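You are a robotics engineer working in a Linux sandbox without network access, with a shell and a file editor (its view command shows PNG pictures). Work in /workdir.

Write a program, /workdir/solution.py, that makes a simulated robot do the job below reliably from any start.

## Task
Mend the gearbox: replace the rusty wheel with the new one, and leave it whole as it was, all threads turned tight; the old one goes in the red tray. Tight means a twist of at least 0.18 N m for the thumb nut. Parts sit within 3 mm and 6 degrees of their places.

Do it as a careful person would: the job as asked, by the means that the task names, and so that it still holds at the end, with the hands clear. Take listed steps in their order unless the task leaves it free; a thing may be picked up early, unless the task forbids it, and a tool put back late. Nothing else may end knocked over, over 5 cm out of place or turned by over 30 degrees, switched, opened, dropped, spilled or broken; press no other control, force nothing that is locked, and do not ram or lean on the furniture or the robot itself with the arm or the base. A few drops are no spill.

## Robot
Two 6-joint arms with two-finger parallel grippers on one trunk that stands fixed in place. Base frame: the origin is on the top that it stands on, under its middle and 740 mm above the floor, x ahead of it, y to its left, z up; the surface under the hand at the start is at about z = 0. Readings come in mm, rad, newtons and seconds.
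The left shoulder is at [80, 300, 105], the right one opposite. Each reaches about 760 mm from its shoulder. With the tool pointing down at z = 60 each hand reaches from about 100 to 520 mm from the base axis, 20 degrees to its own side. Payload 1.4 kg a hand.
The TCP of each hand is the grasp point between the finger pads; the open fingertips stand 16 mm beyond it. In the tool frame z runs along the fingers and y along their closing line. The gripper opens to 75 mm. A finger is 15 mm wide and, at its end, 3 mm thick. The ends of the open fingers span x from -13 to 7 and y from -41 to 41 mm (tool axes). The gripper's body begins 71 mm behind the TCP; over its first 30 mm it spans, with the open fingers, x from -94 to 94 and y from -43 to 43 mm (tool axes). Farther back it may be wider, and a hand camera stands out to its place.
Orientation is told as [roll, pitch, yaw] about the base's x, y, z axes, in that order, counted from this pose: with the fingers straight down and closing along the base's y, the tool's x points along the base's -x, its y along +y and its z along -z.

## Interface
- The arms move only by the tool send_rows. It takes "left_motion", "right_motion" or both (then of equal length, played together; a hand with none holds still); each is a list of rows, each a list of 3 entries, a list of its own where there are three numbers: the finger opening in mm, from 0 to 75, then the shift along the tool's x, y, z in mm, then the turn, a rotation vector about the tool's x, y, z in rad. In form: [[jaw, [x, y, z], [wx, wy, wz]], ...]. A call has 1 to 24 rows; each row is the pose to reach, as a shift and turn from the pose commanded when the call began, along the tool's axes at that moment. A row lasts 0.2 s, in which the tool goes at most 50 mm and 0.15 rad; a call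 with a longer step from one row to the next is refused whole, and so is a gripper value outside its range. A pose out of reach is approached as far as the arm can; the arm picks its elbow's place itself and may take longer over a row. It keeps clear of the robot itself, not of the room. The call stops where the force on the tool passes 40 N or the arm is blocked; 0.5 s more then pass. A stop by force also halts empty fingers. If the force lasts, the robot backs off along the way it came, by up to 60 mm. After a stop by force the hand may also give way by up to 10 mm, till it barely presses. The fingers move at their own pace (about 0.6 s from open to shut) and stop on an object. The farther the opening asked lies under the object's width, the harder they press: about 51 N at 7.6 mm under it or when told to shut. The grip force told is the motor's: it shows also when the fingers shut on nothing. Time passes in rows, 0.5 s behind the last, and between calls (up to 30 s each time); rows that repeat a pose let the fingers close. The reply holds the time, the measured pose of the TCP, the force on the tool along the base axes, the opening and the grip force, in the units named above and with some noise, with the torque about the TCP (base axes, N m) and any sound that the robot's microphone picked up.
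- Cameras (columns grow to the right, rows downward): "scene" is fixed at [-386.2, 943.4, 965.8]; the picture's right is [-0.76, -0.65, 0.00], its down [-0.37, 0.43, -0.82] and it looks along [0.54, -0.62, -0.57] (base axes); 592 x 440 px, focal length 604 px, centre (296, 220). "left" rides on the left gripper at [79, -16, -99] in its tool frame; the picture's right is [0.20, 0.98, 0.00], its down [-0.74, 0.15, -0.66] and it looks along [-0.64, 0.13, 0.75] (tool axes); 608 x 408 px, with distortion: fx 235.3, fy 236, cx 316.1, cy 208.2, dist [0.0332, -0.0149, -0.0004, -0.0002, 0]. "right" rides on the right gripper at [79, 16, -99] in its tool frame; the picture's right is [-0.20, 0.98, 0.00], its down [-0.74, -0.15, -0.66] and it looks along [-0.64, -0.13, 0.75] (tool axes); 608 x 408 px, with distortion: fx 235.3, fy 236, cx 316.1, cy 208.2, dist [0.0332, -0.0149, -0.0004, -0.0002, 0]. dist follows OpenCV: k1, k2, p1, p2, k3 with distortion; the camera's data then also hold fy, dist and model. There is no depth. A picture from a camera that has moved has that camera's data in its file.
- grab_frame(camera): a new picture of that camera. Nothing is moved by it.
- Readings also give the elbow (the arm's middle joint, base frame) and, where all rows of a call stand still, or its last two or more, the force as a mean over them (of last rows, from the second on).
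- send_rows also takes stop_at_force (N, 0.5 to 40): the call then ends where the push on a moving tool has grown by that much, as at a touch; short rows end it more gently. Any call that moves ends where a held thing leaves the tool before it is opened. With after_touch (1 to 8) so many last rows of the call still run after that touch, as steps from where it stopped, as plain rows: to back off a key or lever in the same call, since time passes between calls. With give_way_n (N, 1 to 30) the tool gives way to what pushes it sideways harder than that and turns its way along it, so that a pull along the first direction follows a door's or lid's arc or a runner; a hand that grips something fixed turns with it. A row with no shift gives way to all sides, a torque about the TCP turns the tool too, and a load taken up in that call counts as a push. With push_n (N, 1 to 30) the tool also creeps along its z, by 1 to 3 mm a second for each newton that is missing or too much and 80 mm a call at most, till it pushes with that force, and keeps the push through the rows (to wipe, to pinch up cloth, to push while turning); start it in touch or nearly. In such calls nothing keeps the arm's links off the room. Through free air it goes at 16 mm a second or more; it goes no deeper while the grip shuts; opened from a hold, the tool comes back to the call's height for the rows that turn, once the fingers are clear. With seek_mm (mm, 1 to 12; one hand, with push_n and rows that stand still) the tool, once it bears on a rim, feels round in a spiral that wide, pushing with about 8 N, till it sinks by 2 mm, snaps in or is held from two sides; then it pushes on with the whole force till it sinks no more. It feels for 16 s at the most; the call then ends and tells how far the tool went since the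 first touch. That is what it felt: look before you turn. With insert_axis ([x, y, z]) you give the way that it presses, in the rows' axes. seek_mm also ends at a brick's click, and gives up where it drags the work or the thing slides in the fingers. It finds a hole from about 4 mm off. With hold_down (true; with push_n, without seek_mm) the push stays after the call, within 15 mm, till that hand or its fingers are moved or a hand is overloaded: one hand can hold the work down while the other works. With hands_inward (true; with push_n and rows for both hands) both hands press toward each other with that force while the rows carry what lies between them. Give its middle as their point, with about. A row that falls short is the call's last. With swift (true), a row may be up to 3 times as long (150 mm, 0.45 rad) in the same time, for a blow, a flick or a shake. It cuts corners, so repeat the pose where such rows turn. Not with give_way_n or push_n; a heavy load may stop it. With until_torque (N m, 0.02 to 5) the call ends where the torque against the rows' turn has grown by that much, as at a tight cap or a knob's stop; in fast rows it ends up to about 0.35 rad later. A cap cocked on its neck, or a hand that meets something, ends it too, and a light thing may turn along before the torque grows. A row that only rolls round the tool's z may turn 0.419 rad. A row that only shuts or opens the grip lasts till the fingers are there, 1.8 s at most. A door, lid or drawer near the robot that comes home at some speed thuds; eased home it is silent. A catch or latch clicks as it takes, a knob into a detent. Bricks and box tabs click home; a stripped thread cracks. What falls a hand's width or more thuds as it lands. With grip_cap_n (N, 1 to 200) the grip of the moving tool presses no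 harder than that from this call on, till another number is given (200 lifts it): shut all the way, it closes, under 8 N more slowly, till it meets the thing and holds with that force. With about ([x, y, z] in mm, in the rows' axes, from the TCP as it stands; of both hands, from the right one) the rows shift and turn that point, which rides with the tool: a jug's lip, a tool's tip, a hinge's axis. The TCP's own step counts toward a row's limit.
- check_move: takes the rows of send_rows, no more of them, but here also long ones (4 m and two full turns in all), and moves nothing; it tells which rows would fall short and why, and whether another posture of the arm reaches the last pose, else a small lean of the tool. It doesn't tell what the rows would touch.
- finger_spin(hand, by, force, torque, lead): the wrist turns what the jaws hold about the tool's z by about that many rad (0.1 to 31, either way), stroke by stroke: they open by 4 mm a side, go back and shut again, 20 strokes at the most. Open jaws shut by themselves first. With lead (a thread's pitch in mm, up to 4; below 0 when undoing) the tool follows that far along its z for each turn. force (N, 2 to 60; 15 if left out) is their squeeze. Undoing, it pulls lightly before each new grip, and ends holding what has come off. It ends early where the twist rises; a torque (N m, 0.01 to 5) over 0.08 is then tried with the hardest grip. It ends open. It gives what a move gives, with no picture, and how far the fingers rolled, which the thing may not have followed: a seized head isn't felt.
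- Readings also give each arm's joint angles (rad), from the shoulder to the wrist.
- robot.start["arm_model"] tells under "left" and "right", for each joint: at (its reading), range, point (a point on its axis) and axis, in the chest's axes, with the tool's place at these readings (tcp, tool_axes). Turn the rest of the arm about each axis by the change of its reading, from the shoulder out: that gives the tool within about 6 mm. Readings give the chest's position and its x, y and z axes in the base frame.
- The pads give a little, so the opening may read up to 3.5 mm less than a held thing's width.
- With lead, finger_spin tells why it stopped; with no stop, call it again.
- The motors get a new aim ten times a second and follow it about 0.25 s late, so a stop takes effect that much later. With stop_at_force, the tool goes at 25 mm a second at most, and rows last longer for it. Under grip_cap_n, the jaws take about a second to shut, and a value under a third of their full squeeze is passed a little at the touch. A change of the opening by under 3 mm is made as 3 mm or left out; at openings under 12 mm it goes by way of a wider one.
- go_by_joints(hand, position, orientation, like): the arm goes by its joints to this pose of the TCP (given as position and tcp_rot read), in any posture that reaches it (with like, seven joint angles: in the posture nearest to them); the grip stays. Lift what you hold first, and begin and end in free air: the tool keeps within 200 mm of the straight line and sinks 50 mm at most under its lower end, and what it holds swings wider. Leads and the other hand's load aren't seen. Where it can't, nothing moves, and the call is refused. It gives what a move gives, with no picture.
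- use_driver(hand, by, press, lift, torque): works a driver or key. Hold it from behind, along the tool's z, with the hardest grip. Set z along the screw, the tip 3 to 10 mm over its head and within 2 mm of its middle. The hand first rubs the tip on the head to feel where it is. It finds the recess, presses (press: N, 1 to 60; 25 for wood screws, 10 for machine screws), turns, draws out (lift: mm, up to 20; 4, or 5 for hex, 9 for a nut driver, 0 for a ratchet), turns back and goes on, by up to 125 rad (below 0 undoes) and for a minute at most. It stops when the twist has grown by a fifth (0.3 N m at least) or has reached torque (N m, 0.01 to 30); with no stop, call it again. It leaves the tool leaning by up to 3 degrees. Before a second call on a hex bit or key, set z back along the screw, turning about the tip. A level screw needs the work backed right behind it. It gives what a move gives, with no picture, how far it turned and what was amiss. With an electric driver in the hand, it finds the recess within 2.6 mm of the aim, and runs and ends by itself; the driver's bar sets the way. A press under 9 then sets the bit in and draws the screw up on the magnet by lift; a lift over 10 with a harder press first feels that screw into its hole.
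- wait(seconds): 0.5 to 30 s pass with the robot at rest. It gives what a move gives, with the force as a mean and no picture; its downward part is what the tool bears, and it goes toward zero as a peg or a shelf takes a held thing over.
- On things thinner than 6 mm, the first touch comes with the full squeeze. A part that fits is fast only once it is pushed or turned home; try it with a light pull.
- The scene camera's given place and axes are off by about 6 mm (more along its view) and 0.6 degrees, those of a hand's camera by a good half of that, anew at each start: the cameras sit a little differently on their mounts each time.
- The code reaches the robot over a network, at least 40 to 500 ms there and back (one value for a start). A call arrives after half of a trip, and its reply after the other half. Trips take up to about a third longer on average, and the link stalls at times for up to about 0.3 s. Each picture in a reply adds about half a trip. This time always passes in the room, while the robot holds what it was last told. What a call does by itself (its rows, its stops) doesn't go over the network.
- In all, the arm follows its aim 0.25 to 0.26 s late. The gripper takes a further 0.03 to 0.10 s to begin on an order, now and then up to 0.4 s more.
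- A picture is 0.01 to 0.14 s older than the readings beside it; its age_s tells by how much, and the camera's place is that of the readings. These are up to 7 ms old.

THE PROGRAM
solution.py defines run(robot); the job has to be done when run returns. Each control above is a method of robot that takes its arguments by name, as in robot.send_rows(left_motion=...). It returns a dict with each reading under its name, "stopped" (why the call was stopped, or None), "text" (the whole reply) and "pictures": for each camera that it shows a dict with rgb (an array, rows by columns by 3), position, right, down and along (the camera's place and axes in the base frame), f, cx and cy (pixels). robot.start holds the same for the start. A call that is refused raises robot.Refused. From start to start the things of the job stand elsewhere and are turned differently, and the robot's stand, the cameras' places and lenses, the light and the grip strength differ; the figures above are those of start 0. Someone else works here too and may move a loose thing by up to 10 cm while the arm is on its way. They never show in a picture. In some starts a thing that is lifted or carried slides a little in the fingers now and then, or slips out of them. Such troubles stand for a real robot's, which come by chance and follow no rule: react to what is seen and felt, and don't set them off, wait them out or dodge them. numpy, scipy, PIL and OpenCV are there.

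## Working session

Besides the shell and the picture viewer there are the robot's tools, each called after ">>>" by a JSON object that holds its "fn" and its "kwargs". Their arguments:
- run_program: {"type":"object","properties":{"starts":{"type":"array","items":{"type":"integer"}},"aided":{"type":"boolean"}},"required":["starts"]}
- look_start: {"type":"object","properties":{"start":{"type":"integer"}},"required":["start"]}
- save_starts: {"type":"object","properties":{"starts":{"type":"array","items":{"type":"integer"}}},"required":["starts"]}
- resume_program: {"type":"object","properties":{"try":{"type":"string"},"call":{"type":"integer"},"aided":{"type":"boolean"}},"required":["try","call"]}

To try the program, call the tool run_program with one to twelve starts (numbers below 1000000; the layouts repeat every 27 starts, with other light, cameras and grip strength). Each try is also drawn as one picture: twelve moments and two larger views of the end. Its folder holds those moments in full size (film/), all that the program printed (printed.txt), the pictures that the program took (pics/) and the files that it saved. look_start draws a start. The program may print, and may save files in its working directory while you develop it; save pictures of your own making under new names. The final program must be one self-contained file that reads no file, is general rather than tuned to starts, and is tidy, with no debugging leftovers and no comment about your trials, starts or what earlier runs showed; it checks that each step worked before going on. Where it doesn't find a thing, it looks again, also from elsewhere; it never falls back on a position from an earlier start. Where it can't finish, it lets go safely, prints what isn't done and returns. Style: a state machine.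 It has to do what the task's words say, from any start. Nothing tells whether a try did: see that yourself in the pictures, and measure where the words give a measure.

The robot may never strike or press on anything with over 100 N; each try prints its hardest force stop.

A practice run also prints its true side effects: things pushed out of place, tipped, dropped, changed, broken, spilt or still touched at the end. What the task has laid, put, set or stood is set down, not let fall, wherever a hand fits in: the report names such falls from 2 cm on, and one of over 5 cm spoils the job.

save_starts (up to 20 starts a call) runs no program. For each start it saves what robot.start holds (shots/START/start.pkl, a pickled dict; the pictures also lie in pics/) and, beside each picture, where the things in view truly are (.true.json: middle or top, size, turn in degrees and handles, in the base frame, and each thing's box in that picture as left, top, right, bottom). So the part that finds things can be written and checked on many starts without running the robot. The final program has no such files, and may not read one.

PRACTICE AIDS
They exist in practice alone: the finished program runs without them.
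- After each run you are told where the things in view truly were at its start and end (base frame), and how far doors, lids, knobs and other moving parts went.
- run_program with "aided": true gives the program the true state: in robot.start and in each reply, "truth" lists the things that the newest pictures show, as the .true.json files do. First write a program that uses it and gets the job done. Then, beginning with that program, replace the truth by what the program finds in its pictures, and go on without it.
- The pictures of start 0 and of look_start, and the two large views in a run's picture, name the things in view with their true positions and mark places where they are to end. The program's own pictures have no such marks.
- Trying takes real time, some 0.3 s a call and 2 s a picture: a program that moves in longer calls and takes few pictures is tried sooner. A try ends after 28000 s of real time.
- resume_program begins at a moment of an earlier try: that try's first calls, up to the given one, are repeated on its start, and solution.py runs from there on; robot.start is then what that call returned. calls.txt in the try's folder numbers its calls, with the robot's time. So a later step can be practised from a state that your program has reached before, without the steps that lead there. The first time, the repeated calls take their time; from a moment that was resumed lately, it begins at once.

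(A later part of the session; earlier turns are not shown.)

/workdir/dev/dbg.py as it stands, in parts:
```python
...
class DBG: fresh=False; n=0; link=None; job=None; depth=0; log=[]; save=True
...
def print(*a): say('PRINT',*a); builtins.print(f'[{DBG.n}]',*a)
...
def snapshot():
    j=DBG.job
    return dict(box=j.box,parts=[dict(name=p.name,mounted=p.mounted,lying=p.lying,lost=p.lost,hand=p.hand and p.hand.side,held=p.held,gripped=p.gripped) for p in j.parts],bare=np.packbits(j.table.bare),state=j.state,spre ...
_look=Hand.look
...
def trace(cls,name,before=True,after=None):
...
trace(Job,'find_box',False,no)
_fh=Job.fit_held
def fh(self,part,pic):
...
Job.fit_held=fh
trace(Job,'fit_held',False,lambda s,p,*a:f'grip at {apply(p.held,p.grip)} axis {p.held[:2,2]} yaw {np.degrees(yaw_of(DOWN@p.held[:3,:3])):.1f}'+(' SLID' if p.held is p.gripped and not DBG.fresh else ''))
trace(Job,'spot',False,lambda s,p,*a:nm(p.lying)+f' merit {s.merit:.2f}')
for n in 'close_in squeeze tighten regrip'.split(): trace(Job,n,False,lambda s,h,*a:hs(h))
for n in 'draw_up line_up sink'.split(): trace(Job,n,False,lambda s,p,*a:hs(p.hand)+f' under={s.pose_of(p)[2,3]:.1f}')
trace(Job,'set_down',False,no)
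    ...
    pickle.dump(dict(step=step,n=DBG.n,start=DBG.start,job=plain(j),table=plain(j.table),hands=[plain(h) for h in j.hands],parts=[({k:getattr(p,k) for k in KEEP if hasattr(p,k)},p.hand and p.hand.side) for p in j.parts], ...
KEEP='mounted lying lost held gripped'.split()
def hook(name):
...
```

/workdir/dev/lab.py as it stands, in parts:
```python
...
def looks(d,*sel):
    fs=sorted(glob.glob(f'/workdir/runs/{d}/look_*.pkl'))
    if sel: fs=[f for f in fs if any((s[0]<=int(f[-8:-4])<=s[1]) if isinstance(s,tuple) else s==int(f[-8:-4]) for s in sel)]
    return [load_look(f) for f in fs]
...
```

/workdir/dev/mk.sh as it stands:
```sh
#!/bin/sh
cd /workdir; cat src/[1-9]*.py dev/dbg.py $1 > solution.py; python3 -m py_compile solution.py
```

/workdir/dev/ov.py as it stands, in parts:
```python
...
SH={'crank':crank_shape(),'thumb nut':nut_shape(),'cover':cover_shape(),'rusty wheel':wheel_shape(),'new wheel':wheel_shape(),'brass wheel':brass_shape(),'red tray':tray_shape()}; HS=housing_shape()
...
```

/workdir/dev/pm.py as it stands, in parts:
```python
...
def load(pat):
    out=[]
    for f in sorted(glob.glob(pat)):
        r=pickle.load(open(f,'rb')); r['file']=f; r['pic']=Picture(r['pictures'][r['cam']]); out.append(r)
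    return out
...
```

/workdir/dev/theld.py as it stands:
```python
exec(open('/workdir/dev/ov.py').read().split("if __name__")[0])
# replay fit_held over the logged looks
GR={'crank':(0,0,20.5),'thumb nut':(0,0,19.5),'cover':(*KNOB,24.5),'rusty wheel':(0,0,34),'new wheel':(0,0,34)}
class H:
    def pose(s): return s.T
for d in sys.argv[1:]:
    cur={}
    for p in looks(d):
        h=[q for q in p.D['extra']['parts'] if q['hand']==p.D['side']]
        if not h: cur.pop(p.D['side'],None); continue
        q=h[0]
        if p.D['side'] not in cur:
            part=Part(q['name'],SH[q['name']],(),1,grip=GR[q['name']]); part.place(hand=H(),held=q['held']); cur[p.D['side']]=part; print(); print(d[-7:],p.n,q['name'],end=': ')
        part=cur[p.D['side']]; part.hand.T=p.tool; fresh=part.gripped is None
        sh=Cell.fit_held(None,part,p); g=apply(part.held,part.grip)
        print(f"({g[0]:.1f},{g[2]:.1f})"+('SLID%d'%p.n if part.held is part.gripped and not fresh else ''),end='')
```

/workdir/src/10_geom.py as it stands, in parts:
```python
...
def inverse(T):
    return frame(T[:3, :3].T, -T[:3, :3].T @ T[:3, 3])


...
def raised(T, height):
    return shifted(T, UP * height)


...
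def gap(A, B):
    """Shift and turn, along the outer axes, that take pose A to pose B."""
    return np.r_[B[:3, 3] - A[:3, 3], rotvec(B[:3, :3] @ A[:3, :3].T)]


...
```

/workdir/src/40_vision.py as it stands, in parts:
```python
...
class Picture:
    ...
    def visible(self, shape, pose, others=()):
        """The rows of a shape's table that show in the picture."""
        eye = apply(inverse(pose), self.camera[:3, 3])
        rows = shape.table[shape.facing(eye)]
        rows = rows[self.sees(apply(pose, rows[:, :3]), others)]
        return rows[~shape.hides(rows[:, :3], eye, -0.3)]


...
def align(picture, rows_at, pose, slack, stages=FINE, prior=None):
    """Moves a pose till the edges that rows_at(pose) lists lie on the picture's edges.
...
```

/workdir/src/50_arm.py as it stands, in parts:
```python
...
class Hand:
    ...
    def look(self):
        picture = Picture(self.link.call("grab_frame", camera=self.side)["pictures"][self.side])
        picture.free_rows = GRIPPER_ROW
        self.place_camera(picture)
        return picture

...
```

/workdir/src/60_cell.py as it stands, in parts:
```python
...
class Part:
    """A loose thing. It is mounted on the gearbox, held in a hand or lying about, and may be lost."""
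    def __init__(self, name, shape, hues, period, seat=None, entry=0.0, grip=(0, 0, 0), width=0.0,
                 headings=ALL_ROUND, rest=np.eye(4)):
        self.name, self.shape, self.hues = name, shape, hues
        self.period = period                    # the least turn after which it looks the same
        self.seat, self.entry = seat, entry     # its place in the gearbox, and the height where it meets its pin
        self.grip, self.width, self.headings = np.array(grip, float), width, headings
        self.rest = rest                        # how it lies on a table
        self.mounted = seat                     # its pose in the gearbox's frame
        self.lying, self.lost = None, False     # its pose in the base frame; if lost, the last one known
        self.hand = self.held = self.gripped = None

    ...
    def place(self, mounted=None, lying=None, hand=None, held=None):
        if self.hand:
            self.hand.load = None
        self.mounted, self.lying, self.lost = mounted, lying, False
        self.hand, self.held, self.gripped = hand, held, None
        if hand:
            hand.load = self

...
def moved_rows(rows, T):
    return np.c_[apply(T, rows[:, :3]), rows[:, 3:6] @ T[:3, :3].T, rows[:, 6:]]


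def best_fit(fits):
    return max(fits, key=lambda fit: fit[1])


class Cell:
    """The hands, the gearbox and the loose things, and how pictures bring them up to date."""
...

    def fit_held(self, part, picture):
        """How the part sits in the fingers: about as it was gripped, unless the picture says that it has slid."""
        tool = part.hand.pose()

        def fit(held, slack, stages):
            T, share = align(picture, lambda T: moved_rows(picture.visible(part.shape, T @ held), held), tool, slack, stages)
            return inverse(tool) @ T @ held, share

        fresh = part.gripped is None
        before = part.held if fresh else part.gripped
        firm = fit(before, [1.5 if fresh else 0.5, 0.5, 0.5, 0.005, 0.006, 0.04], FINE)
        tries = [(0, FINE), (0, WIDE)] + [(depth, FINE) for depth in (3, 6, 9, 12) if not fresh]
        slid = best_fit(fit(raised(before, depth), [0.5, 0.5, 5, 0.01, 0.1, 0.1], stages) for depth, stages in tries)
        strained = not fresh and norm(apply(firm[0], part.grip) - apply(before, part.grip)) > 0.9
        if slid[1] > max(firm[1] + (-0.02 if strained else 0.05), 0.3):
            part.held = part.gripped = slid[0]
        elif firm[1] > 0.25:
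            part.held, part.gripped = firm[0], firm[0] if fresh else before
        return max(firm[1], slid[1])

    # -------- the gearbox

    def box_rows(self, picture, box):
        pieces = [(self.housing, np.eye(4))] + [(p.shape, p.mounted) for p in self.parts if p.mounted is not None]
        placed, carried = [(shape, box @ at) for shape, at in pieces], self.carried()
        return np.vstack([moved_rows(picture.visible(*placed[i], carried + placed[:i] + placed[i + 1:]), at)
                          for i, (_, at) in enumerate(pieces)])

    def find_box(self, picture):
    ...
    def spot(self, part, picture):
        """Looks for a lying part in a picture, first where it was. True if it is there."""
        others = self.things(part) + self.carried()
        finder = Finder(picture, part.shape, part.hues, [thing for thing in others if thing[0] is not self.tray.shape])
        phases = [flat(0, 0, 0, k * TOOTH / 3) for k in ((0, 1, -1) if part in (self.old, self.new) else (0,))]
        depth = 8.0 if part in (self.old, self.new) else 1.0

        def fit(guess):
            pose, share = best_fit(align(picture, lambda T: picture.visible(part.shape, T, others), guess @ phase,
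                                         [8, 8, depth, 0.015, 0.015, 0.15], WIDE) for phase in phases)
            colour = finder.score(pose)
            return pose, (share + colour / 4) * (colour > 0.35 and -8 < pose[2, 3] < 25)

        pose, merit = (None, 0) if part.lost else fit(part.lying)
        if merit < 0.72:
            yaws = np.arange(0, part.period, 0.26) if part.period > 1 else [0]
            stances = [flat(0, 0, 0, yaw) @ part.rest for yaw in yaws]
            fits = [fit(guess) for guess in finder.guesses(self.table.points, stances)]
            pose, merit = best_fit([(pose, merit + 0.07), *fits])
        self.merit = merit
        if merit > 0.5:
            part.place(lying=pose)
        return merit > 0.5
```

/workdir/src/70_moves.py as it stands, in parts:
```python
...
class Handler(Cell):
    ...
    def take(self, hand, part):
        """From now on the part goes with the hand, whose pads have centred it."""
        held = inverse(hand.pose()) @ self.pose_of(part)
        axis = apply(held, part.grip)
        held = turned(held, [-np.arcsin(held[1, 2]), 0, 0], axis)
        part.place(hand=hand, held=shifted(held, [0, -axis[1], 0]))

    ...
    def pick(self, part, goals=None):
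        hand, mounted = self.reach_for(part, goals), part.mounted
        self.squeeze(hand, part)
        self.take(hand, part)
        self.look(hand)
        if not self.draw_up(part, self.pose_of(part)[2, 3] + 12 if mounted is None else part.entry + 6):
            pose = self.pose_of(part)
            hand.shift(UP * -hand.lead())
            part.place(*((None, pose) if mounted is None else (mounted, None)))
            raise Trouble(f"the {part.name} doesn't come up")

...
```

```bash
cd /workdir && cat > dev/ed.py <<'E'
def sub(f,a,b,n=1):
    s=open(f).read(); assert s.count(a)>=1,(f,a); assert n!=1 or s.count(a)==1,(f,a,s.count(a)); open(f,'w').write(s.replace(a,b))
def between(f,a,b,new):
    s=open(f).read(); i=s.index(a); j=s.index(b,i); open(f,'w').write(s[:i]+new+s[j:])
G,SHP,P,V,A,C,M,F,J=[f'/workdir/src/{n}.py' for n in '10_geom 20_shape 30_parts 40_vision 50_arm 60_cell 70_moves 80_fit 90_job'.split()]
D='/workdir/dev/dbg.py'
E
python3 - <<'E'
exec(open('dev/ed.py').read())
between(C,"    def fit_held(self, part, picture):","    # -------- the gearbox",'''    def fit_held(self, part, picture):
        """How the part sits in the fingers: about as before, unless the picture says that it has slid or tipped."""
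        tool = part.hand.pose()

        def fit(slid, tipped):
            held = raised(part.held, slid)
            T, share = align(picture, lambda T: moved_rows(picture.visible(part.shape, T @ held), held), tool,
                             [3, 0.5, 3, 0.005, 0.1 if tipped else 0.006, 0.04], WIDE if tipped else FINE + FINE[1:])
            return inverse(tool) @ T @ held, share - 0.03 * bool(slid) - 0.06 * tipped

        held, share = best_fit(fit(slid, tipped) for slid in (0, 4, 8, 12) for tipped in (False, True))
        if share > 0.25:
            part.held = held
        return share

''')
sub(C,"self.hand = self.held = self.gripped = None","self.hand = self.held = None")
sub(C,"self.hand, self.held, self.gripped = hand, held, None","self.hand, self.held = hand, held")
sub(C,"        depth = 8.0 if part in (self.old, self.new) else 1.0\n","")
sub(C,"[8, 8, depth, 0.015, 0.015, 0.15]","[8, 8, 4, 0.015, 0.015, 0.15]")
sub(C,"-8 < pose[2, 3] < 25","-12 < pose[2, 3] < 25")
sub(D,",gripped=p.gripped","")
between(D,"_fh=Job.fit_held","trace(Job,'fit_held'","")
sub(D,"+(' SLID' if p.held is p.gripped and not DBG.fresh else '')","")
sub(D," gripped'","'")
sub(D,"'draw_up line_up sink'","'draw_up line_up sink snap_home'")
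sub('dev/theld.py',"; fresh=part.gripped is None","")
sub('dev/theld.py',"""print(f"({g[0]:.1f},{g[2]:.1f})"+('SLID%d'%p.n if part.held is part.gripped and not fresh else ''),end='')""","""print(f"({g[0]:.1f},{g[2]:.1f},{part.held[0,2]*100:.0f})",end='')""")
E
time python3 dev/theld.py 020_start73 020_start67 020_start58 020_start75 020_start63 020_start65 2>&1 | cut -c1-200
```

```text
start73 46 crank: (-0.7,-0.1,0)(-1.0,0.1,0)
start73 114 thumb nut: (0.7,-1.1,-1)
start73 181 thumb nut: (0.3,-0.4,-0)
start73 208 cover: (-0.2,0.0,1)(-0.1,0.2,1)
start73 232 rusty wheel: (0.1,-0.4,0)(0.4,8.3,0)(0.1,8.7,0)(0.1,8.7,0)(0.0,8.8,0)(0.1,8.8,0)(0.0,8.8,0)(0.2,8.4,0)(-0.0,14.2,0)(0.6,13.6,0)(0.5,13.8,-0)(0.5,13.6,-0)(0.3,13.8,-0)(0.4,13.7,-1)(0.3,13.6
start67 42 crank: (0.1,-1.8,0)(-1.1,-0.0,0)
start67 112 thumb nut: (0.8,-1.4,-1)
start67 168 thumb nut: (0.7,0.3,-1)
start67 188 cover: (0.6,-0.1,1)(0.6,-0.1,1)
start67 216 rusty wheel: (-0.8,-0.2,-0)(-0.4,-0.6,-0)(-0.5,-0.4,-0)
start67 255 new wheel: (0.8,-1.3,0)(0.1,8.7,0)(-0.5,9.7,-0)(-0.5,10.2,-0)(-0.6,10.2,-0)(-0.6,10.2,-0)(0.5,12.0,-0)(0.4,12.3,-0)(0.3,12.4,-1)(0.3,12.5,-1)(0.3,12.5,-1)
start67 351 cover: (-0.4,0.4,-0)(-0.4,0.4,-0)(-0.4,0.4,-0)(-0.4,0.4,-0)
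start67 394 thumb nut: (-0.8,-0.2,-0)(-1.1,0.2,-0)(-1.3,0.3,-0)(-1.4,0.4,-0)(-1.3,0.3,-0)(-1.3,0.4,-1)
start67 492 thumb nut: (-0.8,1.6,0)(-1.5,2.7,0)(-1.7,2.9,-0)(-2.3,2.4,-9)(-2.1,2.3,-9)(-2.1,2.2,-9)(-2.1,2.3,-9)(-2.1,2.3,-9)(-2.1,2.3,-9)(-2.1,2.3,-10)(-2.1,2.2,-10)(-2.1,2.2,-10)(-2.4,2.2,-15)(-2.5,
start58 45 crank: (0.2,-0.5,0)(-0.6,0.4,0)
start58 115 thumb nut: (0.2,0.1,-0)
start58 178 thumb nut: (-0.2,-1.1,0)
start58 197 cover: (0.0,-0.9,1)(-0.2,-0.8,1)
start58 222 rusty wheel: (0.8,0.7,-0)(0.7,1.1,-0)
start58 246 new wheel: (0.2,-0.3,0)(0.4,-0.3,-0)(0.4,-0.3,-0)(0.8,-1.0,-0)(0.9,-1.2,-0)
start58 292 cover: (0.4,-0.1,-0)(0.7,-0.2,-0)(0.7,-0.2,-0)
start58 322 thumb nut: (0.8,-1.3,0)(0.4,-0.8,0)(0.4,-0.8,0)
start58 393 thumb nut: (-0.4,-1.1,0)(-0.6,-0.9,0)(-0.7,-0.7,0)(-0.6,-0.8,0)(-0.7,-0.8,1)(-0.7,-0.7,1)
start58 503 crank: (1.5,-0.2,-0)(1.1,0.2,-0)(1.3,-0.0,-0)(1.4,-0.2,-0)
start75 41 crank: (0.5,0.1,0)(-0.1,0.8,0)
start75 102 thumb nut: (0.7,1.8,-1)
start75 182 thumb nut: (1.9,-2.2,-1)
start75 207 cover: (0.9,-1.1,1)(1.0,-1.0,1)
start75 238 rusty wheel: (-0.0,2.1,-0)(-0.0,2.1,-0)
start75 264 new wheel: (-0.1,-0.8,0)(0.6,-1.1,0)(0.6,-1.2,0)(0.3,-1.8,0)(0.6,-2.2,0)
start75 298 cover: (-0.3,-0.9,-0)(-0.4,-0.9,0)(-0.4,-0.9,0)(-0.4,-0.9,0)(-0.4,-0.9,0)(-0.3,-0.9,0)(-0.4,-0.8,0)
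start75 361 thumb nut: (0.8,0.4,-0)(-0.3,1.7,-0)(-0.4,1.9,-0)(-0.4,1.8,-1)
start63 39 crank: (0.1,0.6,-0)(0.1,0.5,-0)
start63 99 thumb nut: (-0.5,-1.1,0)
start63 164 thumb nut: (-0.4,0.2,-1)
start63 186 cover: (-0.5,0.1,1)(-0.8,0.5,1)
start63 210 rusty wheel: (-0.0,-1.2,0)(0.1,-1.4,0)
start63 236 new wheel: (0.1,-0.3,-0)(-0.0,0.0,-0)(-0.1,0.1,-0)(-2.6,2.3,-0)(-3.0,3.0,-0)(-3.1,3.2,-0)(-3.2,3.4,0)(-3.1,3.2,0)
start63 299 cover: (0.5,-0.9,0)(0.6,-1.0,0)(0.6,-1.0,0)(0.6,-1.0,0)(0.7,-1.0,0)
start63 344 thumb nut: (-0.1,-0.2,0)(-0.6,0.5,0)(-0.4,0.3,0)
start63 419 thumb nut: (-0.2,0.2,0)(-1.2,1.3,-0)(-1.5,1.7,-0)(-1.7,1.9,-0)(-1.7,2.0,-0)
start63 511 crank: (-0.3,0.7,1)(-0.5,1.0,0)(-0.5,1.1,0)
start63 559 crank: (-0.3,-4.0,-11)(-1.8,-2.8,-6)(-1.6,-3.0,-6)(-1.6,-2.9,-7)
start65 56 crank: (-0.7,-0.7,0)(-1.0,-0.2,0)
start65 121 thumb nut: (0.4,-0.1,0)
start65 177 thumb nut: (0.6,-0.2,-0)
start65 196 cover: (-0.1,-0.6,1)(-0.3,-0.6,1)(-0.3,-0.6,1)
start65 218 rusty wheel: (-0.5,-0.5,0)(-0.6,-0.4,0)
start65 254 new wheel: (0.7,-0.3,-37)(1.6,2.1,-37)(1.4,2.6,-37)(1.1,2.9,-37)(1.0,3.2,-37)(1.0,3.2,-37)
start65 300 cover: (-0.8,0.0,-0)(-0.6,-0.1,-0)(-0.5,-0.1,-0)(-0.5,-0.1,-0)(-0.5,-0.1,-0)(-0.6,-0.1,-0)(-0.5,-0.1,-0)
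start65 361 thumb nut: (0.6,-1.7,0)(-0.2,-0.7,0)(-0.1,-0.8,0)(-0.2,-0.7,0)(-0.2,-0.7,0)(-0.4,-0.4,0)(-0.3,-0.5,0)
start65 467 thumb nut: (-0.8,0.4,-0)(-1.6,1.4,-0)(-1.6,1.3,-0)
start65 541 crank: (-0.4,-0.4,0)(-0.7,0.4,0)(-0.9,0.7,0)
real	0m24.273s
user	0m23.668s
sys	0m0.579s
```

```bash
cd /workdir && python3 - <<'E'
exec(open('dev/ed.py').read())
between(C,"    def fit_held(self, part, picture):","    # -------- the gearbox",'''    def fit_held(self, part, picture, doubt=0.5):
        """How the part sits in the fingers: about as before, unless the picture says that it has slid or tipped."""
        tool = part.hand.pose()

        def fit(slid, tipped):
            held = raised(part.held, slid)
            slack = [doubt, 0.5, 3 if slid or tipped else doubt, 0.005, 0.1 if tipped else 0.006, 0.04]
            T, share = align(picture, lambda T: moved_rows(picture.visible(part.shape, T @ held), held), tool, slack,
                             WIDE if tipped else FINE)
            return inverse(tool) @ T @ held, share - 0.03 * bool(slid) - 0.06 * tipped

        held, share = best_fit(fit(slid, tipped) for slid in (0, 3, 6, 9, 12) for tipped in (False, True))
        if share > 0.25:
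            part.held = held
        return share

''')
sub(M,"""        self.take(hand, part)
        self.look(hand)
""","""        self.take(hand, part)
        self.fit_held(part, hand.look(), doubt=2.5)
""")
sub('dev/theld.py',"sh=Cell.fit_held(None,part,p)","sh=Cell.fit_held(None,part,p,0.5 if hasattr(part,'x') else 2.5); part.x=1")
E
time python3 dev/theld.py 020_start73 020_start67 020_start75 020_start63 020_start65 2>&1 | cut -c1-200 | grep -E "wheel|nut.*\)\("
cat > /tmp/t.py <<'E'
exec(open('/workdir/dev/ov.py').read().split("if __name__")[0])
class Rb: pass
for d in ('020_start58','020_start59','020_start63','020_start65','020_start72','020_start77','020_start82'):
    S=pickle.load(open(sorted(glob.glob(f'/workdir/runs/{d}/state_*.pkl'))[0],'rb')); Rb.start=S['start']; c=Cell(Rb)
    L=[p for p in looks(d,(500,620)) if 'glimpse' in p.D['where'] and p.D['extra']['parts'][4]['lost'] and not p.D['extra']['parts'][7]['lost']][:3]
    for p in L:
        E=p.D['extra']; c.box=E['box']
        for part,e in zip(c.parts,E['parts']): part.mounted=e['mounted']; part.lying=e['lying']; part.lost=e['lost']
        was=c.old.lying; ok=c.spot(c.old,p); print(d,p.n,ok,round(c.merit,2),gap(was,c.old.lying)[:3].round(1),c.old.lying[2,3].round(1))
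E
python3 /tmp/t.py
```

```text
start73 232 rusty wheel: (0.1,-0.4,0)(0.2,8.5,0)(0.2,8.5,0)(0.2,8.5,0)(0.2,8.6,0)(0.2,8.6,0)(0.2,8.6,0)(0.2,8.6,0)(0.2,13.9,0)(0.4,13.9,0)(0.4,13.9,-0)(0.4,13.9,-0)(0.3,13.8,-0)(0.3,13.8,-0)(0.2,13.7,
start67 216 rusty wheel: (-0.8,-0.2,-0)(-0.7,-0.2,-0)(-0.7,-0.2,-0)
start67 255 new wheel: (0.8,-1.3,0)(0.4,8.1,0)(0.4,8.3,0)(0.3,8.2,0)(0.3,8.2,0)(0.3,8.2,0)(0.4,12.3,0)(0.5,12.3,0)(0.5,12.3,0)(0.4,12.3,-0)(0.4,12.3,-0)
start67 394 thumb nut: (-0.8,-0.1,-0)(-0.8,-0.1,-0)(-0.9,-0.1,-0)(-1.0,-0.1,-0)(-1.0,-0.0,-0)(-1.1,0.0,-1)
start67 492 thumb nut: (-0.7,1.5,0)(-0.9,1.7,0)(-0.9,1.8,-0)(-1.2,0.8,-10)(-1.2,0.9,-10)(-1.3,1.0,-10)(-1.4,1.1,-10)(-1.4,1.2,-10)(-1.5,1.3,-11)(-1.6,1.4,-11)(-1.6,1.4,-11)(-1.6,1.5,-11)(-1.8,1.2,-16)
start75 238 rusty wheel: (-0.0,2.1,-0)(0.0,2.1,-0)
start75 264 new wheel: (-0.1,-0.8,0)(0.2,-0.7,0)(0.3,-0.7,0)(-0.1,-1.0,0)(-0.2,-1.1,0)
start75 361 thumb nut: (0.8,0.4,-0)(0.6,0.0,-5)(0.5,0.1,-5)(0.4,0.2,-5)
start63 210 rusty wheel: (-0.0,-1.3,0)(0.0,-1.3,0)
start63 236 new wheel: (0.1,-0.2,-0)(0.1,-0.2,-0)(0.1,-0.2,-0)(0.2,-0.3,-1)(0.2,-0.3,-1)(0.2,-0.4,-1)(0.2,-0.4,-1)(-0.1,-0.6,-0)
start63 344 thumb nut: (-0.0,-0.2,0)(-0.1,-0.2,0)(-0.1,-0.2,0)
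start63 419 thumb nut: (-0.1,0.2,0)(-0.3,0.2,0)(-0.5,0.3,0)(-0.6,0.5,-0)(-0.7,0.7,-0)
start65 218 rusty wheel: (-0.5,-0.5,0)(-0.5,-0.5,0)
start65 254 new wheel: (0.7,-0.3,-37)(1.1,3.1,-37)(1.1,3.1,-37)(1.1,3.1,-37)(1.1,3.1,-37)(1.1,3.1,-37)
start65 361 thumb nut: (0.5,-1.7,0)(0.4,-1.5,0)(0.4,-1.4,0)(0.3,-1.4,0)(0.2,-1.3,0)(0.2,-1.2,0)(0.1,-1.1,0)
start65 467 thumb nut: (-0.8,0.3,-0)(-0.9,0.4,-0)(-0.9,0.5,0)
020_start58 545 True 0.79 [ 1.7 -0.3 -4.5] -1.6
020_start58 547 True 0.79 [ 0.9 -1.  -3.8] -1.0
020_start58 549 True 0.77 [ 1.3 -0.5 -3.7] -0.9
020_start59 530 True 0.71 [ 2.4 -0.8 -2.9] 0.1
020_start59 532 True 0.71 [ 2.2  0.4 -2. ] 0.9
020_start59 534 True 0.71 [ 3.1  0.4 -3.1] -0.2
020_start63 591 True 0.71 [ 2.3  1.4 -1.2] 1.7
020_start63 593 True 0.7 [ 2.4  1.4 -3. ] -0.1
020_start63 595 True 0.71 [ 2.7  1.1 -1.6] 1.3
020_start65 581 True 0.78 [ 6.5  0.2 -2.4] 1.4
020_start65 583 True 0.78 [ 6.2  0.3 -1.8] 2.0
020_start65 585 True 0.78 [ 6.3 -0.4 -1.9] 1.9
020_start72 515 True 0.8 [ 1.8 -1.1 -2.7] -0.0
020_start72 517 True 0.78 [ 1.8 -0.8 -3.8] -1.1
020_start72 519 True 0.76 [ 2.2 -1.  -3.9] -1.2
020_start77 537 True 0.76 [ 4.  -0.3 -2.2] 1.7
020_start77 539 True 0.78 [ 3.6 -0.1 -1.5] 2.4
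020_start77 542 False 0.33 [0. 0. 0.] 4.0
020_start82 555 True 0.81 [ 3.5 -3.6 -4. ] -1.0
020_start82 557 True 0.8 [ 2.4 -3.1 -3.2] -0.1
020_start82 559 True 0.8 [ 2.7 -3.5 -3.6] -0.5
real	0m24.107s
user	0m23.328s
sys	0m0.566s
```

```bash
cd /workdir && cat > /tmp/t.py <<'E'
exec(open('/workdir/dev/ov.py').read().split("if __name__")[0])
import os
_bf=best_fit
def best_fit(fits):
    fits=list(fits); global LAST; LAST=fits; return _bf(fits)
class H:
    def pose(s): return s.T
for d in sorted(os.listdir('runs')):
    if not d.startswith(('020','018')): continue
    cur={}
    for p in looks(d):
        h=[q for q in p.D['extra']['parts'] if q['hand']==p.D['side']]
        if not h: cur.pop(p.D['side'],None); continue
        q=h[0]; fresh=p.D['side'] not in cur
        if fresh:
            part=Part(q['name'],SH[q['name']],(),1); part.place(hand=H(),held=q['held']); cur[p.D['side']]=part
        part=cur[p.D['side']]; part.hand.T=p.tool; b=part.held
        sh=Cell.fit_held(None,part,p,2.5 if fresh else 0.5)
        if sh>LAST[0][1]: 
            k=int(np.argmax([f[1] for f in LAST])); g=gap(b,part.held)
            print(d,p.n,q['name'],'fresh' if fresh else '',f'stay {LAST[0][1]:.2f} best {sh:.2f} k={k}',g[:3].round(1),g[3:].round(2))
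E
python3 /tmp/t.py
```

```text
018_start40 121 thumb nut fresh stay 0.58 best 0.58 k=1 [ 0.  -0.3 -1.8] [ 0.    0.04 -0.  ]
018_start46 168 thumb nut fresh stay 0.52 best 0.56 k=1 [ 0.6 -0.5 -0.8] [0.   0.04 0.  ]
020_start59 46 crank  stay 0.50 best 0.52 k=1 [ 0.5 -0.2  0.1] [-0.    0.04 -0.01]
020_start63 243 new wheel  stay 0.45 best 0.46 k=2 [ 0.1 -0.1 -0.1] [ 0.  0. -0.]
020_start63 559 crank fresh stay 0.39 best 0.46 k=1 [ 2.9 -0.6 -4. ] [-0.    0.11 -0.  ]
020_start63 567 crank  stay 0.46 best 0.47 k=1 [-0.9 -0.1 -0.3] [ 0.   -0.04  0.  ]
020_start65 257 new wheel  stay 0.35 best 0.62 k=2 [ 0.3 -0.   3.4] [-0.   -0.   -0.02]
020_start67 259 new wheel  stay 0.21 best 0.42 k=6 [-0.4 -0.4  9.4] [ 0.   -0.    0.04]
020_start67 304 new wheel  stay 0.50 best 0.52 k=2 [ 0.2 -0.1  4.1] [ 0.  0. -0.]
020_start67 514 thumb nut  stay 0.44 best 0.49 k=1 [ 1.7  0.2 -1. ] [-0.   0.1 -0. ]
020_start67 576 thumb nut  stay 0.50 best 0.52 k=1 [ 0.9  0.1 -0.4] [-0.    0.05  0.  ]
020_start73 236 rusty wheel  stay 0.21 best 0.56 k=4 [ 0.1 -0.2  8.9] [ 0.    0.   -0.04]
020_start73 265 rusty wheel  stay 0.19 best 0.57 k=4 [-0.  -0.1  5.4] [ 0.  0. -0.]
020_start75 365 thumb nut  stay 0.45 best 0.46 k=1 [ 0.8 -0.1 -0.3] [-0.    0.05  0.  ]
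020_start82 44 crank  stay 0.55 best 0.62 k=1 [ 0.9  0.  -0.3] [-0.    0.06 -0.01]
```

```bash
cd /workdir && sh dev/mk.sh
```

```text
(no output)
```

>>> {"fn": "run_program", "kwargs": {"starts": [67,68,73,75,83,84,87,88,89,91], "aided": true}}

```text
start 67: the program ran to its end; ended at 1137 s after 631 calls; force stops 0; side effects: none; picture: runs/023_start67/film.png
truly, at the start (base frame, mm): gearbox housing middle [304.0, -162.0, 29.0], turned -104.0 degrees; new wheel middle [437.0, 33.0, 17.0], turned 91.0 degrees; gear cover middle [260.0, -151.0, 53.0], turned -104.0 degrees; thumb nut middle [286.0, -81.0, 55.0], turned -104.0 degrees; thumb nut middle [250.0, -225.0, 55.0], turned -104.0 degrees; crank middle [311.0, -186.0, 76.0], turned -89.0 degrees; rusty wheel middle [273.0, -132.0, 45.0], turned -104.0 degrees; scrap top [400.0, -442.0, 4.0], turned -74.0 degrees; red tray middle [400.0, -442.0, 16.0], turned -74.0 degrees; green parts tray middle [397.0, 142.0, 6.0], turned -85.0 degrees; opener leaflet middle [601.0, 212.0, 133.0], turned -88.0 degrees; yellow t-shirt middle [568.0, -133.0, 38.0], its own corners (two of the hem, then the upper outer ends) [[653.0, -144.0, 2.0], [563.0, -160.0, 2.0], [550.0, -33.0, 1.0], [625.0, -208.0, 2.0]], the middle of its top edge [479.0, -73.0, 1.0], 17% lying open
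truly, at the end (base frame, mm): gearbox housing middle [304.0, -162.0, 29.0], turned -104.0 degrees; new wheel middle [273.0, -133.0, 45.0], turned 166.0 degrees; gear cover middle [260.0, -152.0, 53.0], turned -105.0 degrees; thumb nut middle [286.0, -81.0, 55.0], turned 50.0 degrees; thumb nut middle [250.0, -225.0, 55.0], turned 174.0 degrees; crank middle [310.0, -187.0, 76.0], turned -90.0 degrees; rusty wheel middle [400.0, -440.0, 21.0], turned -148.0 degrees; scrap top [400.0, -442.0, 4.0], turned -74.0 degrees; red tray middle [400.0, -442.0, 16.0], turned -74.0 degrees; green parts tray middle [397.0, 142.0, 6.0], turned -85.0 degrees; yellow t-shirt middle [567.0, -133.0, 38.0], its own corners (two of the hem, then the upper outer ends) [[653.0, -144.0, 2.0], [563.0, -161.0, 2.0], [550.0, -33.0, 1.0], [625.0, -208.0, 2.0]], the middle of its top edge [479.0, -73.0, 1.0], 17% lying open; opener leaflet middle [601.0, 212.0, 133.0], turned -88.0 degrees
[631] The gearbox is mended.
[631] END 1136.9

start 68: the program ran to its end; ended at 1200 s after 505 calls; force stops 0; side effects: none; picture: runs/023_start68/film.png
truly, at the start (base frame, mm): gearbox housing middle [329.0, 12.0, 29.0], turned -90.0 degrees; new wheel middle [214.0, 344.0, 17.0], turned 120.0 degrees; gear cover middle [283.0, 13.0, 53.0], turned -90.0 degrees; thumb nut middle [292.0, 86.0, 55.0], turned -90.0 degrees; thumb nut middle [291.0, -62.0, 55.0], turned -90.0 degrees; crank middle [341.0, -10.0, 76.0], turned -75.0 degrees; rusty wheel middle [292.0, 34.0, 45.0], turned -90.0 degrees; scrap top [428.0, -235.0, 4.0], turned -68.0 degrees; green parts tray middle [356.0, 241.0, 6.0], turned -102.0 degrees; red tray middle [428.0, -235.0, 16.0], turned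 -68.0 degrees; opener leaflet middle [582.0, 307.0, 133.0], turned -88.0 degrees; yellow t-shirt middle [568.0, -33.0, 38.0], its own corners (two of the hem, then the upper outer ends) [[653.0, -44.0, 2.0], [563.0, -60.0, 2.0], [550.0, 67.0, 1.0], [625.0, -108.0, 2.0]], the middle of its top edge [479.0, 27.0, 1.0], 17% lying open
truly, at the end (base frame, mm): gearbox housing middle [329.0, 12.0, 29.0], turned -90.0 degrees; brass gear middle [291.0, -9.0, 46.0], turned -76.0 degrees; new wheel middle [214.0, 344.0, 17.0], turned 120.0 degrees; gear cover middle [282.0, -92.0, 40.0], turned -75.0 degrees; thumb nut middle [230.0, 199.0, 9.0], turned -161.0 degrees; thumb nut middle [275.0, -187.0, 9.0], turned -65.0 degrees; crank middle [142.0, 36.0, 19.0], turned -164.0 degrees; rusty wheel middle [292.0, 34.0, 45.0], turned -90.0 degrees; scrap top [428.0, -235.0, 4.0], turned -68.0 degrees; green parts tray middle [356.0, 241.0, 6.0], turned -102.0 degrees; red tray middle [428.0, -235.0, 16.0], turned -68.0 degrees; opener leaflet middle [582.0, 307.0, 133.0], turned -88.0 degrees
[226] Trouble with 'take off the cover': the cover has slipped out.
[296] Trouble with 'take off the cover': the cover is nowhere to be seen.
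[365] Trouble with 'take off the cover': the cover is nowhere to be seen.
[434] Trouble with 'take off the cover': the cover is nowhere to be seen.
[503] Trouble with 'take off the cover': the cover is nowhere to be seen.
[505] Not done: take off the cover; put the rusty wheel in the red tray; put in the new wheel; put the cover back; turn the thumb nuts on tight; put the crank back; look the work over.
[505] END 1200.1

start 73: the program ran to its end; ended at 1224 s after 636 calls; force stops 0; side effects: none; picture: runs/023_start73/film.png
truly, at the start (base frame, mm): gearbox housing middle [261.0, -49.0, 29.0], turned -86.0 degrees; new wheel middle [175.0, 210.0, 17.0], turned -98.0 degrees; gear cover middle [216.0, -52.0, 53.0], turned -86.0 degrees; thumb nut middle [219.0, 22.0, 55.0], turned -86.0 degrees; thumb nut middle [229.0, -126.0, 55.0], turned -86.0 degrees; crank middle [275.0, -71.0, 76.0], turned -71.0 degrees; rusty wheel middle [223.0, -31.0, 45.0], turned -86.0 degrees; scrap top [278.0, -348.0, 4.0], turned -115.0 degrees; opener leaflet middle [536.0, 317.0, 133.0], turned -96.0 degrees; green parts tray middle [294.0, 290.0, 6.0], turned -94.0 degrees; red tray middle [278.0, -348.0, 16.0], turned -115.0 degrees; yellow t-shirt middle [518.0, -33.0, 38.0], its own corners (two of the hem, then the upper outer ends) [[603.0, -44.0, 2.0], [513.0, -60.0, 2.0], [500.0, 67.0, 1.0], [575.0, -108.0, 2.0]], the middle of its top edge [429.0, 27.0, 1.0], 17% lying open
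truly, at the end (base frame, mm): gearbox housing middle [262.0, -49.0, 29.0], turned -86.0 degrees; new wheel middle [223.0, -31.0, 45.0], turned -86.0 degrees; gear cover middle [217.0, -53.0, 53.0], turned -86.0 degrees; thumb nut middle [220.0, 22.0, 55.0], turned -164.0 degrees; thumb nut middle [229.0, -126.0, 55.0], turned 132.0 degrees; crank middle [275.0, -72.0, 76.0], turned -73.0 degrees; rusty wheel middle [277.0, -347.0, 21.0], turned -118.0 degrees; scrap top [277.0, -348.0, 4.0], turned -115.0 degrees; red tray middle [277.0, -348.0, 16.0], turned -115.0 degrees; green parts tray middle [294.0, 290.0, 6.0], turned -94.0 degrees; opener leaflet middle [536.0, 317.0, 133.0], turned -96.0 degrees; yellow t-shirt middle [518.0, -33.0, 38.0], its own corners (two of the hem, then the upper outer ends) [[603.0, -44.0, 2.0], [513.0, -60.0, 2.0], [500.0, 67.0, 1.0], [575.0, -108.0, 2.0]], the middle of its top edge [429.0, 27.0, 1.0], 17% lying open
[636] The gearbox is mended.
[636] END 1224.2

start 75: the program ran to its end; ended at 1214 s after 680 calls; force stops 0; side effects: none; picture: runs/023_start75/film.png
truly, at the start (base frame, mm): gearbox housing middle [278.0, 37.0, 29.0], turned -94.0 degrees; new wheel middle [234.0, 393.0, 17.0], turned -92.0 degrees; gear cover middle [233.0, 40.0, 53.0], turned -94.0 degrees; thumb nut middle [246.0, 113.0, 55.0], turned -94.0 degrees; thumb nut middle [236.0, -35.0, 55.0], turned -94.0 degrees; crank middle [289.0, 14.0, 76.0], turned -79.0 degrees; rusty wheel middle [242.0, 60.0, 45.0], turned -94.0 degrees; scrap top [389.0, -195.0, 4.0], turned -71.0 degrees; green parts tray middle [355.0, 365.0, 6.0], turned -66.0 degrees; red tray middle [389.0, -195.0, 16.0], turned -71.0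 degrees; opener leaflet middle [602.0, 418.0, 133.0], turned -93.0 degrees; yellow t-shirt middle [568.0, 67.0, 38.0], its own corners (two of the hem, then the upper outer ends) [[653.0, 56.0, 2.0], [563.0, 40.0, 2.0], [550.0, 167.0, 1.0], [625.0, -8.0, 2.0]], the middle of its top edge [479.0, 127.0, 1.0], 17% lying open
truly, at the end (base frame, mm): gearbox housing middle [278.0, 37.0, 29.0], turned -94.0 degrees; new wheel middle [242.0, 60.0, 45.0], turned -151.0 degrees; gear cover middle [233.0, 40.0, 53.0], turned -94.0 degrees; thumb nut middle [246.0, 113.0, 55.0], turned -172.0 degrees; thumb nut middle [236.0, -35.0, 55.0], turned -130.0 degrees; crank middle [289.0, 15.0, 76.0], turned -77.0 degrees; rusty wheel middle [384.0, -189.0, 21.0], turned -88.0 degrees; scrap top [389.0, -195.0, 4.0], turned -71.0 degrees; green parts tray middle [355.0, 365.0, 6.0], turned -66.0 degrees; red tray middle [389.0, -195.0, 16.0], turned -71.0 degrees; opener leaflet middle [602.0, 418.0, 133.0], turned -93.0 degrees
[680] The gearbox is mended.
[680] END 1213.6

start 83: the program ran to its end; ended at 1504 s after 651 calls; force stops 0; side effects: none; picture: runs/023_start83/film.png
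truly, at the start (base frame, mm): gearbox housing middle [206.0, -7.0, 29.0], turned -107.0 degrees; new wheel middle [217.0, 217.0, 17.0], turned 59.0 degrees; gear cover middle [163.0, 6.0, 53.0], turned -107.0 degrees; thumb nut middle [191.0, 74.0, 55.0], turned -107.0 degrees; thumb nut middle [149.0, -67.0, 55.0], turned -107.0 degrees; crank middle [212.0, -32.0, 76.0], turned -92.0 degrees; rusty wheel middle [176.0, 24.0, 45.0], turned -107.0 degrees; scrap top [450.0, -321.0, 4.0], turned -106.0 degrees; green parts tray middle [372.0, 300.0, 6.0], turned -119.0 degrees; red tray middle [450.0, -321.0, 16.0], turned -106.0 degrees; opener leaflet middle [574.0, 364.0, 133.0], turned -91.0 degrees; yellow t-shirt middle [568.0, -33.0, 38.0], its own corners (two of the hem, then the upper outer ends) [[653.0, -44.0, 2.0], [563.0, -60.0, 2.0], [550.0, 67.0, 1.0], [625.0, -108.0, 2.0]], the middle of its top edge [479.0, 27.0, 1.0], 17% lying open
truly, at the end (base frame, mm): gearbox housing middle [206.0, -7.0, 29.0], turned -107.0 degrees; new wheel middle [177.0, 24.0, 45.0], turned 44.0 degrees; gear cover middle [163.0, 6.0, 53.0], turned -107.0 degrees; thumb nut middle [192.0, 74.0, 55.0], turned 115.0 degrees; thumb nut middle [149.0, -67.0, 55.0], turned 62.0 degrees; crank middle [211.0, -32.0, 76.0], turned -93.0 degrees; rusty wheel middle [449.0, -312.0, 21.0], turned -119.0 degrees; scrap top [450.0, -321.0, 4.0], turned -106.0 degrees; green parts tray middle [372.0, 300.0, 6.0], turned -119.0 degrees; red tray middle [450.0, -321.0, 16.0], turned -106.0 degrees; opener leaflet middle [574.0, 364.0, 133.0], turned -91.0 degrees
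[651] The gearbox is mended.
[651] END 1503.5

start 84: the program ran to its end; ended at 1207 s after 640 calls; force stops 0; side effects: none; picture: runs/023_start84/film.png
truly, at the start (base frame, mm): gearbox housing middle [199.0, 5.0, 29.0], turned -93.0 degrees; new wheel middle [231.0, 279.0, 17.0], turned 75.0 degrees; gear cover middle [154.0, 7.0, 53.0], turned -93.0 degrees; thumb nut middle [165.0, 80.0, 55.0], turned -93.0 degrees; thumb nut middle [159.0, -68.0, 55.0], turned -93.0 degrees; crank middle [211.0, -18.0, 76.0], turned -78.0 degrees; rusty wheel middle [163.0, 28.0, 45.0], turned -93.0 degrees; scrap top [386.0, -212.0, 4.0], turned -95.0 degrees; green parts tray middle [366.0, 285.0, 6.0], turned -95.0 degrees; red tray middle [386.0, -212.0, 16.0], turned -95.0 degrees; opener leaflet middle [593.0, 373.0, 133.0], turned -84.0 degrees; yellow t-shirt middle [568.0, -33.0, 38.0], its own corners (two of the hem, then the upper outer ends) [[653.0, -44.0, 2.0], [563.0, -60.0, 2.0], [550.0, 67.0, 1.0], [625.0, -108.0, 2.0]], the middle of its top edge [479.0, 27.0, 1.0], 17% lying open
truly, at the end (base frame, mm): gearbox housing middle [199.0, 5.0, 29.0], turned -93.0 degrees; new wheel middle [163.0, 28.0, 45.0], turned 59.0 degrees; gear cover middle [154.0, 8.0, 53.0], turned -93.0 degrees; thumb nut middle [165.0, 80.0, 55.0], turned 32.0 degrees; thumb nut middle [159.0, -67.0, 55.0], turned 5.0 degrees; crank middle [211.0, -18.0, 76.0], turned -78.0 degrees; rusty wheel middle [385.0, -212.0, 21.0], turned -117.0 degrees; scrap top [386.0, -212.0, 4.0], turned -95.0 degrees; green parts tray middle [366.0, 285.0, 6.0], turned -95.0 degrees; red tray middle [386.0, -212.0, 16.0], turned -95.0 degrees; opener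 leaflet middle [593.0, 373.0, 133.0], turned -84.0 degrees
[640] The gearbox is mended.
[640] END 1207.1

start 87: the program ran to its end; ended at 1375 s after 632 calls; force stops 0; side effects: none; picture: runs/023_start87/film.png
truly, at the start (base frame, mm): gearbox housing middle [292.0, -25.0, 29.0], turned -104.0 degrees; new wheel middle [444.0, 206.0, 17.0], turned 35.0 degrees; gear cover middle [248.0, -13.0, 53.0], turned -104.0 degrees; thumb nut middle [274.0, 56.0, 55.0], turned -104.0 degrees; thumb nut middle [237.0, -87.0, 55.0], turned -104.0 degrees; crank middle [298.0, -49.0, 76.0], turned -89.0 degrees; rusty wheel middle [261.0, 5.0, 45.0], turned -104.0 degrees; scrap top [431.0, -283.0, 4.0], turned -117.0 degrees; red tray middle [431.0, -283.0, 16.0], turned -117.0 degrees; green parts tray middle [340.0, 260.0, 6.0], turned -90.0 degrees; opener leaflet middle [612.0, 356.0, 133.0], turned -91.0 degrees; yellow t-shirt middle [568.0, -33.0, 38.0], its own corners (two of the hem, then the upper outer ends) [[653.0, -44.0, 2.0], [563.0, -60.0, 2.0], [550.0, 67.0, 1.0], [625.0, -108.0, 2.0]], the middle of its top edge [479.0, 27.0, 1.0], 17% lying open
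truly, at the end (base frame, mm): gearbox housing middle [292.0, -25.0, 29.0], turned -104.0 degrees; brass gear middle [251.0, -36.0, 46.0], turned -89.0 degrees; new wheel middle [261.0, 5.0, 45.0], turned 15.0 degrees; gear cover middle [248.0, -14.0, 53.0], turned -104.0 degrees; thumb nut middle [274.0, 56.0, 55.0], turned -133.0 degrees; thumb nut middle [238.0, -87.0, 55.0], turned -124.0 degrees; crank middle [299.0, -47.0, 76.0], turned -88.0 degrees; rusty wheel middle [431.0, -287.0, 21.0], turned -121.0 degrees; scrap top [431.0, -283.0, 4.0], turned -117.0 degrees; green parts tray middle [340.0, 260.0, 6.0], turned -90.0 degrees; red tray middle [431.0, -283.0, 16.0], turned -117.0 degrees; opener leaflet middle [612.0, 356.0, 133.0], turned -91.0 degrees
[632] The gearbox is mended.
[632] END 1374.7

start 88: the program ran to its end; ended at 1207 s after 658 calls; force stops 0; side effects: none; picture: runs/023_start88/film.png
truly, at the start (base frame, mm): gearbox housing middle [285.0, -21.0, 29.0], turned -56.0 degrees; new wheel middle [394.0, 276.0, 25.0], turned -59.0 degrees; gear cover middle [248.0, -46.0, 53.0], turned -56.0 degrees; thumb nut middle [213.0, 20.0, 55.0], turned -56.0 degrees; thumb nut middle [296.0, -103.0, 55.0], turned -56.0 degrees; crank middle [308.0, -32.0, 76.0], turned -41.0 degrees; rusty wheel middle [242.0, -24.0, 45.0], turned -56.0 degrees; scrap top [344.0, -307.0, 4.0], turned -102.0 degrees; green parts tray middle [365.0, 287.0, 6.0], turned -79.0 degrees; red tray middle [344.0, -307.0, 16.0], turned -102.0 degrees; opener leaflet middle [585.0, 359.0, 133.0], turned -95.0 degrees; yellow t-shirt middle [568.0, -33.0, 38.0], its own corners (two of the hem, then the upper outer ends) [[653.0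, -44.0, 2.0], [563.0, -60.0, 2.0], [550.0, 67.0, 1.0], [625.0, -108.0, 2.0]], the middle of its top edge [479.0, 27.0, 1.0], 17% lying open
truly, at the end (base frame, mm): gearbox housing middle [286.0, -21.0, 29.0], turned -56.0 degrees; brass gear middle [266.0, -59.0, 46.0], turned -41.0 degrees; new wheel middle [243.0, -24.0, 45.0], turned -25.0 degrees; gear cover middle [248.0, -47.0, 53.0], turned -56.0 degrees; thumb nut middle [213.0, 20.0, 55.0], turned 69.0 degrees; thumb nut middle [296.0, -103.0, 55.0], turned 115.0 degrees; crank middle [307.0, -31.0, 76.0], turned -40.0 degrees; rusty wheel middle [342.0, -313.0, 21.0], turned -121.0 degrees; scrap top [344.0, -307.0, 4.0], turned -102.0 degrees; red tray middle [344.0, -307.0, 16.0], turned -102.0 degrees; green parts tray middle [365.0, 287.0, 6.0], turned -79.0 degrees; opener leaflet middle [585.0, 359.0, 133.0], turned -95.0 degrees
[658] The gearbox is mended.
[658] END 1207.3

start 89: the program ran to its end; ended at 1226 s after 617 calls; force stops 0; side effects: none; picture: runs/023_start89/film.png
truly, at the start (base frame, mm): gearbox housing middle [265.0, -17.0, 29.0], turned -106.0 degrees; new wheel middle [209.0, 177.0, 17.0], turned 11.0 degrees; gear cover middle [221.0, -5.0, 53.0], turned -106.0 degrees; thumb nut middle [249.0, 64.0, 55.0], turned -106.0 degrees; thumb nut middle [208.0, -78.0, 55.0], turned -106.0 degrees; crank middle [270.0, -41.0, 76.0], turned -91.0 degrees; rusty wheel middle [234.0, 14.0, 45.0], turned -106.0 degrees; scrap top [367.0, -283.0, 4.0], turned -67.0 degrees; red tray middle [367.0, -283.0, 16.0], turned -67.0 degrees; green parts tray middle [350.0, 227.0, 6.0], turned -81.0 degrees; opener leaflet middle [545.0, 412.0, 133.0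], turned -91.0 degrees; yellow t-shirt middle [518.0, 17.0, 38.0], its own corners (two of the hem, then the upper outer ends) [[603.0, 6.0, 2.0], [513.0, -10.0, 2.0], [500.0, 117.0, 1.0], [575.0, -58.0, 2.0]], the middle of its top edge [429.0, 77.0, 1.0], 17% lying open
truly, at the end (base frame, mm): gearbox housing middle [265.0, -17.0, 29.0], turned -106.0 degrees; brass gear middle [223.0, -27.0, 46.0], turned -91.0 degrees; new wheel middle [234.0, 14.0, 45.0], turned 13.0 degrees; gear cover middle [220.0, -4.0, 53.0], turned -106.0 degrees; thumb nut middle [249.0, 64.0, 55.0], turned 85.0 degrees; thumb nut middle [208.0, -78.0, 55.0], turned -167.0 degrees; crank middle [270.0, -41.0, 76.0], turned -90.0 degrees; rusty wheel middle [363.0, -283.0, 21.0], turned -119.0 degrees; scrap top [367.0, -283.0, 4.0], turned -67.0 degrees; red tray middle [367.0, -283.0, 16.0], turned -67.0 degrees; green parts tray middle [350.0, 227.0, 6.0], turned -81.0 degrees; opener leaflet middle [545.0, 412.0, 133.0], turned -91.0 degrees
[617] The gearbox is mended.
[617] END 1226.4

start 91: the program ran to its end; ended at 1253 s after 692 calls; force stops 0; side effects: none; picture: runs/023_start91/film.png
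truly, at the start (base frame, mm): gearbox housing middle [284.0, -11.0, 29.0], turned -74.0 degrees; new wheel middle [233.0, 315.0, 17.0], turned 155.0 degrees; gear cover middle [240.0, -23.0, 53.0], turned -74.0 degrees; thumb nut middle [228.0, 50.0, 55.0], turned -74.0 degrees; thumb nut middle [268.0, -92.0, 55.0], turned -74.0 degrees; crank middle [302.0, -29.0, 76.0], turned -59.0 degrees; rusty wheel middle [242.0, 0.0, 45.0], turned -74.0 degrees; scrap top [336.0, -300.0, 4.0], turned -83.0 degrees; red tray middle [336.0, -300.0, 16.0], turned -83.0 degrees; green parts tray middle [429.0, 226.0, 6.0], turned -96.0 degrees; opener leaflet middle [616.0, 404.0, 133.0], turned -90.0 degrees; yellow t-shirt middle [568.0, 17.0, 38.0], its own corners (two of the hem, then the upper outer ends) [[653.0, 6.0, 2.0], [563.0, -10.0, 2.0], [550.0, 117.0, 1.0], [625.0, -58.0, 2.0]], the middle of its top edge [479.0, 77.0, 1.0], 17% lying open
truly, at the end (base frame, mm): gearbox housing middle [284.0, -11.0, 29.0], turned -74.0 degrees; new wheel middle [242.0, -1.0, 45.0], turned 166.0 degrees; gear cover middle [240.0, -24.0, 53.0], turned -75.0 degrees; thumb nut middle [228.0, 50.0, 55.0], turned -120.0 degrees; thumb nut middle [268.0, -92.0, 55.0], turned 2.0 degrees; crank middle [302.0, -30.0, 76.0], turned -60.0 degrees; rusty wheel middle [334.0, -300.0, 21.0], turned -92.0 degrees; scrap top [336.0, -300.0, 4.0], turned -83.0 degrees; red tray middle [336.0, -300.0, 16.0], turned -83.0 degrees; green parts tray middle [429.0, 226.0, 6.0], turned -96.0 degrees; opener leaflet middle [616.0, 404.0, 133.0], turned -90.0 degrees
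[692] The gearbox is mended.
[692] END 1252.6
```

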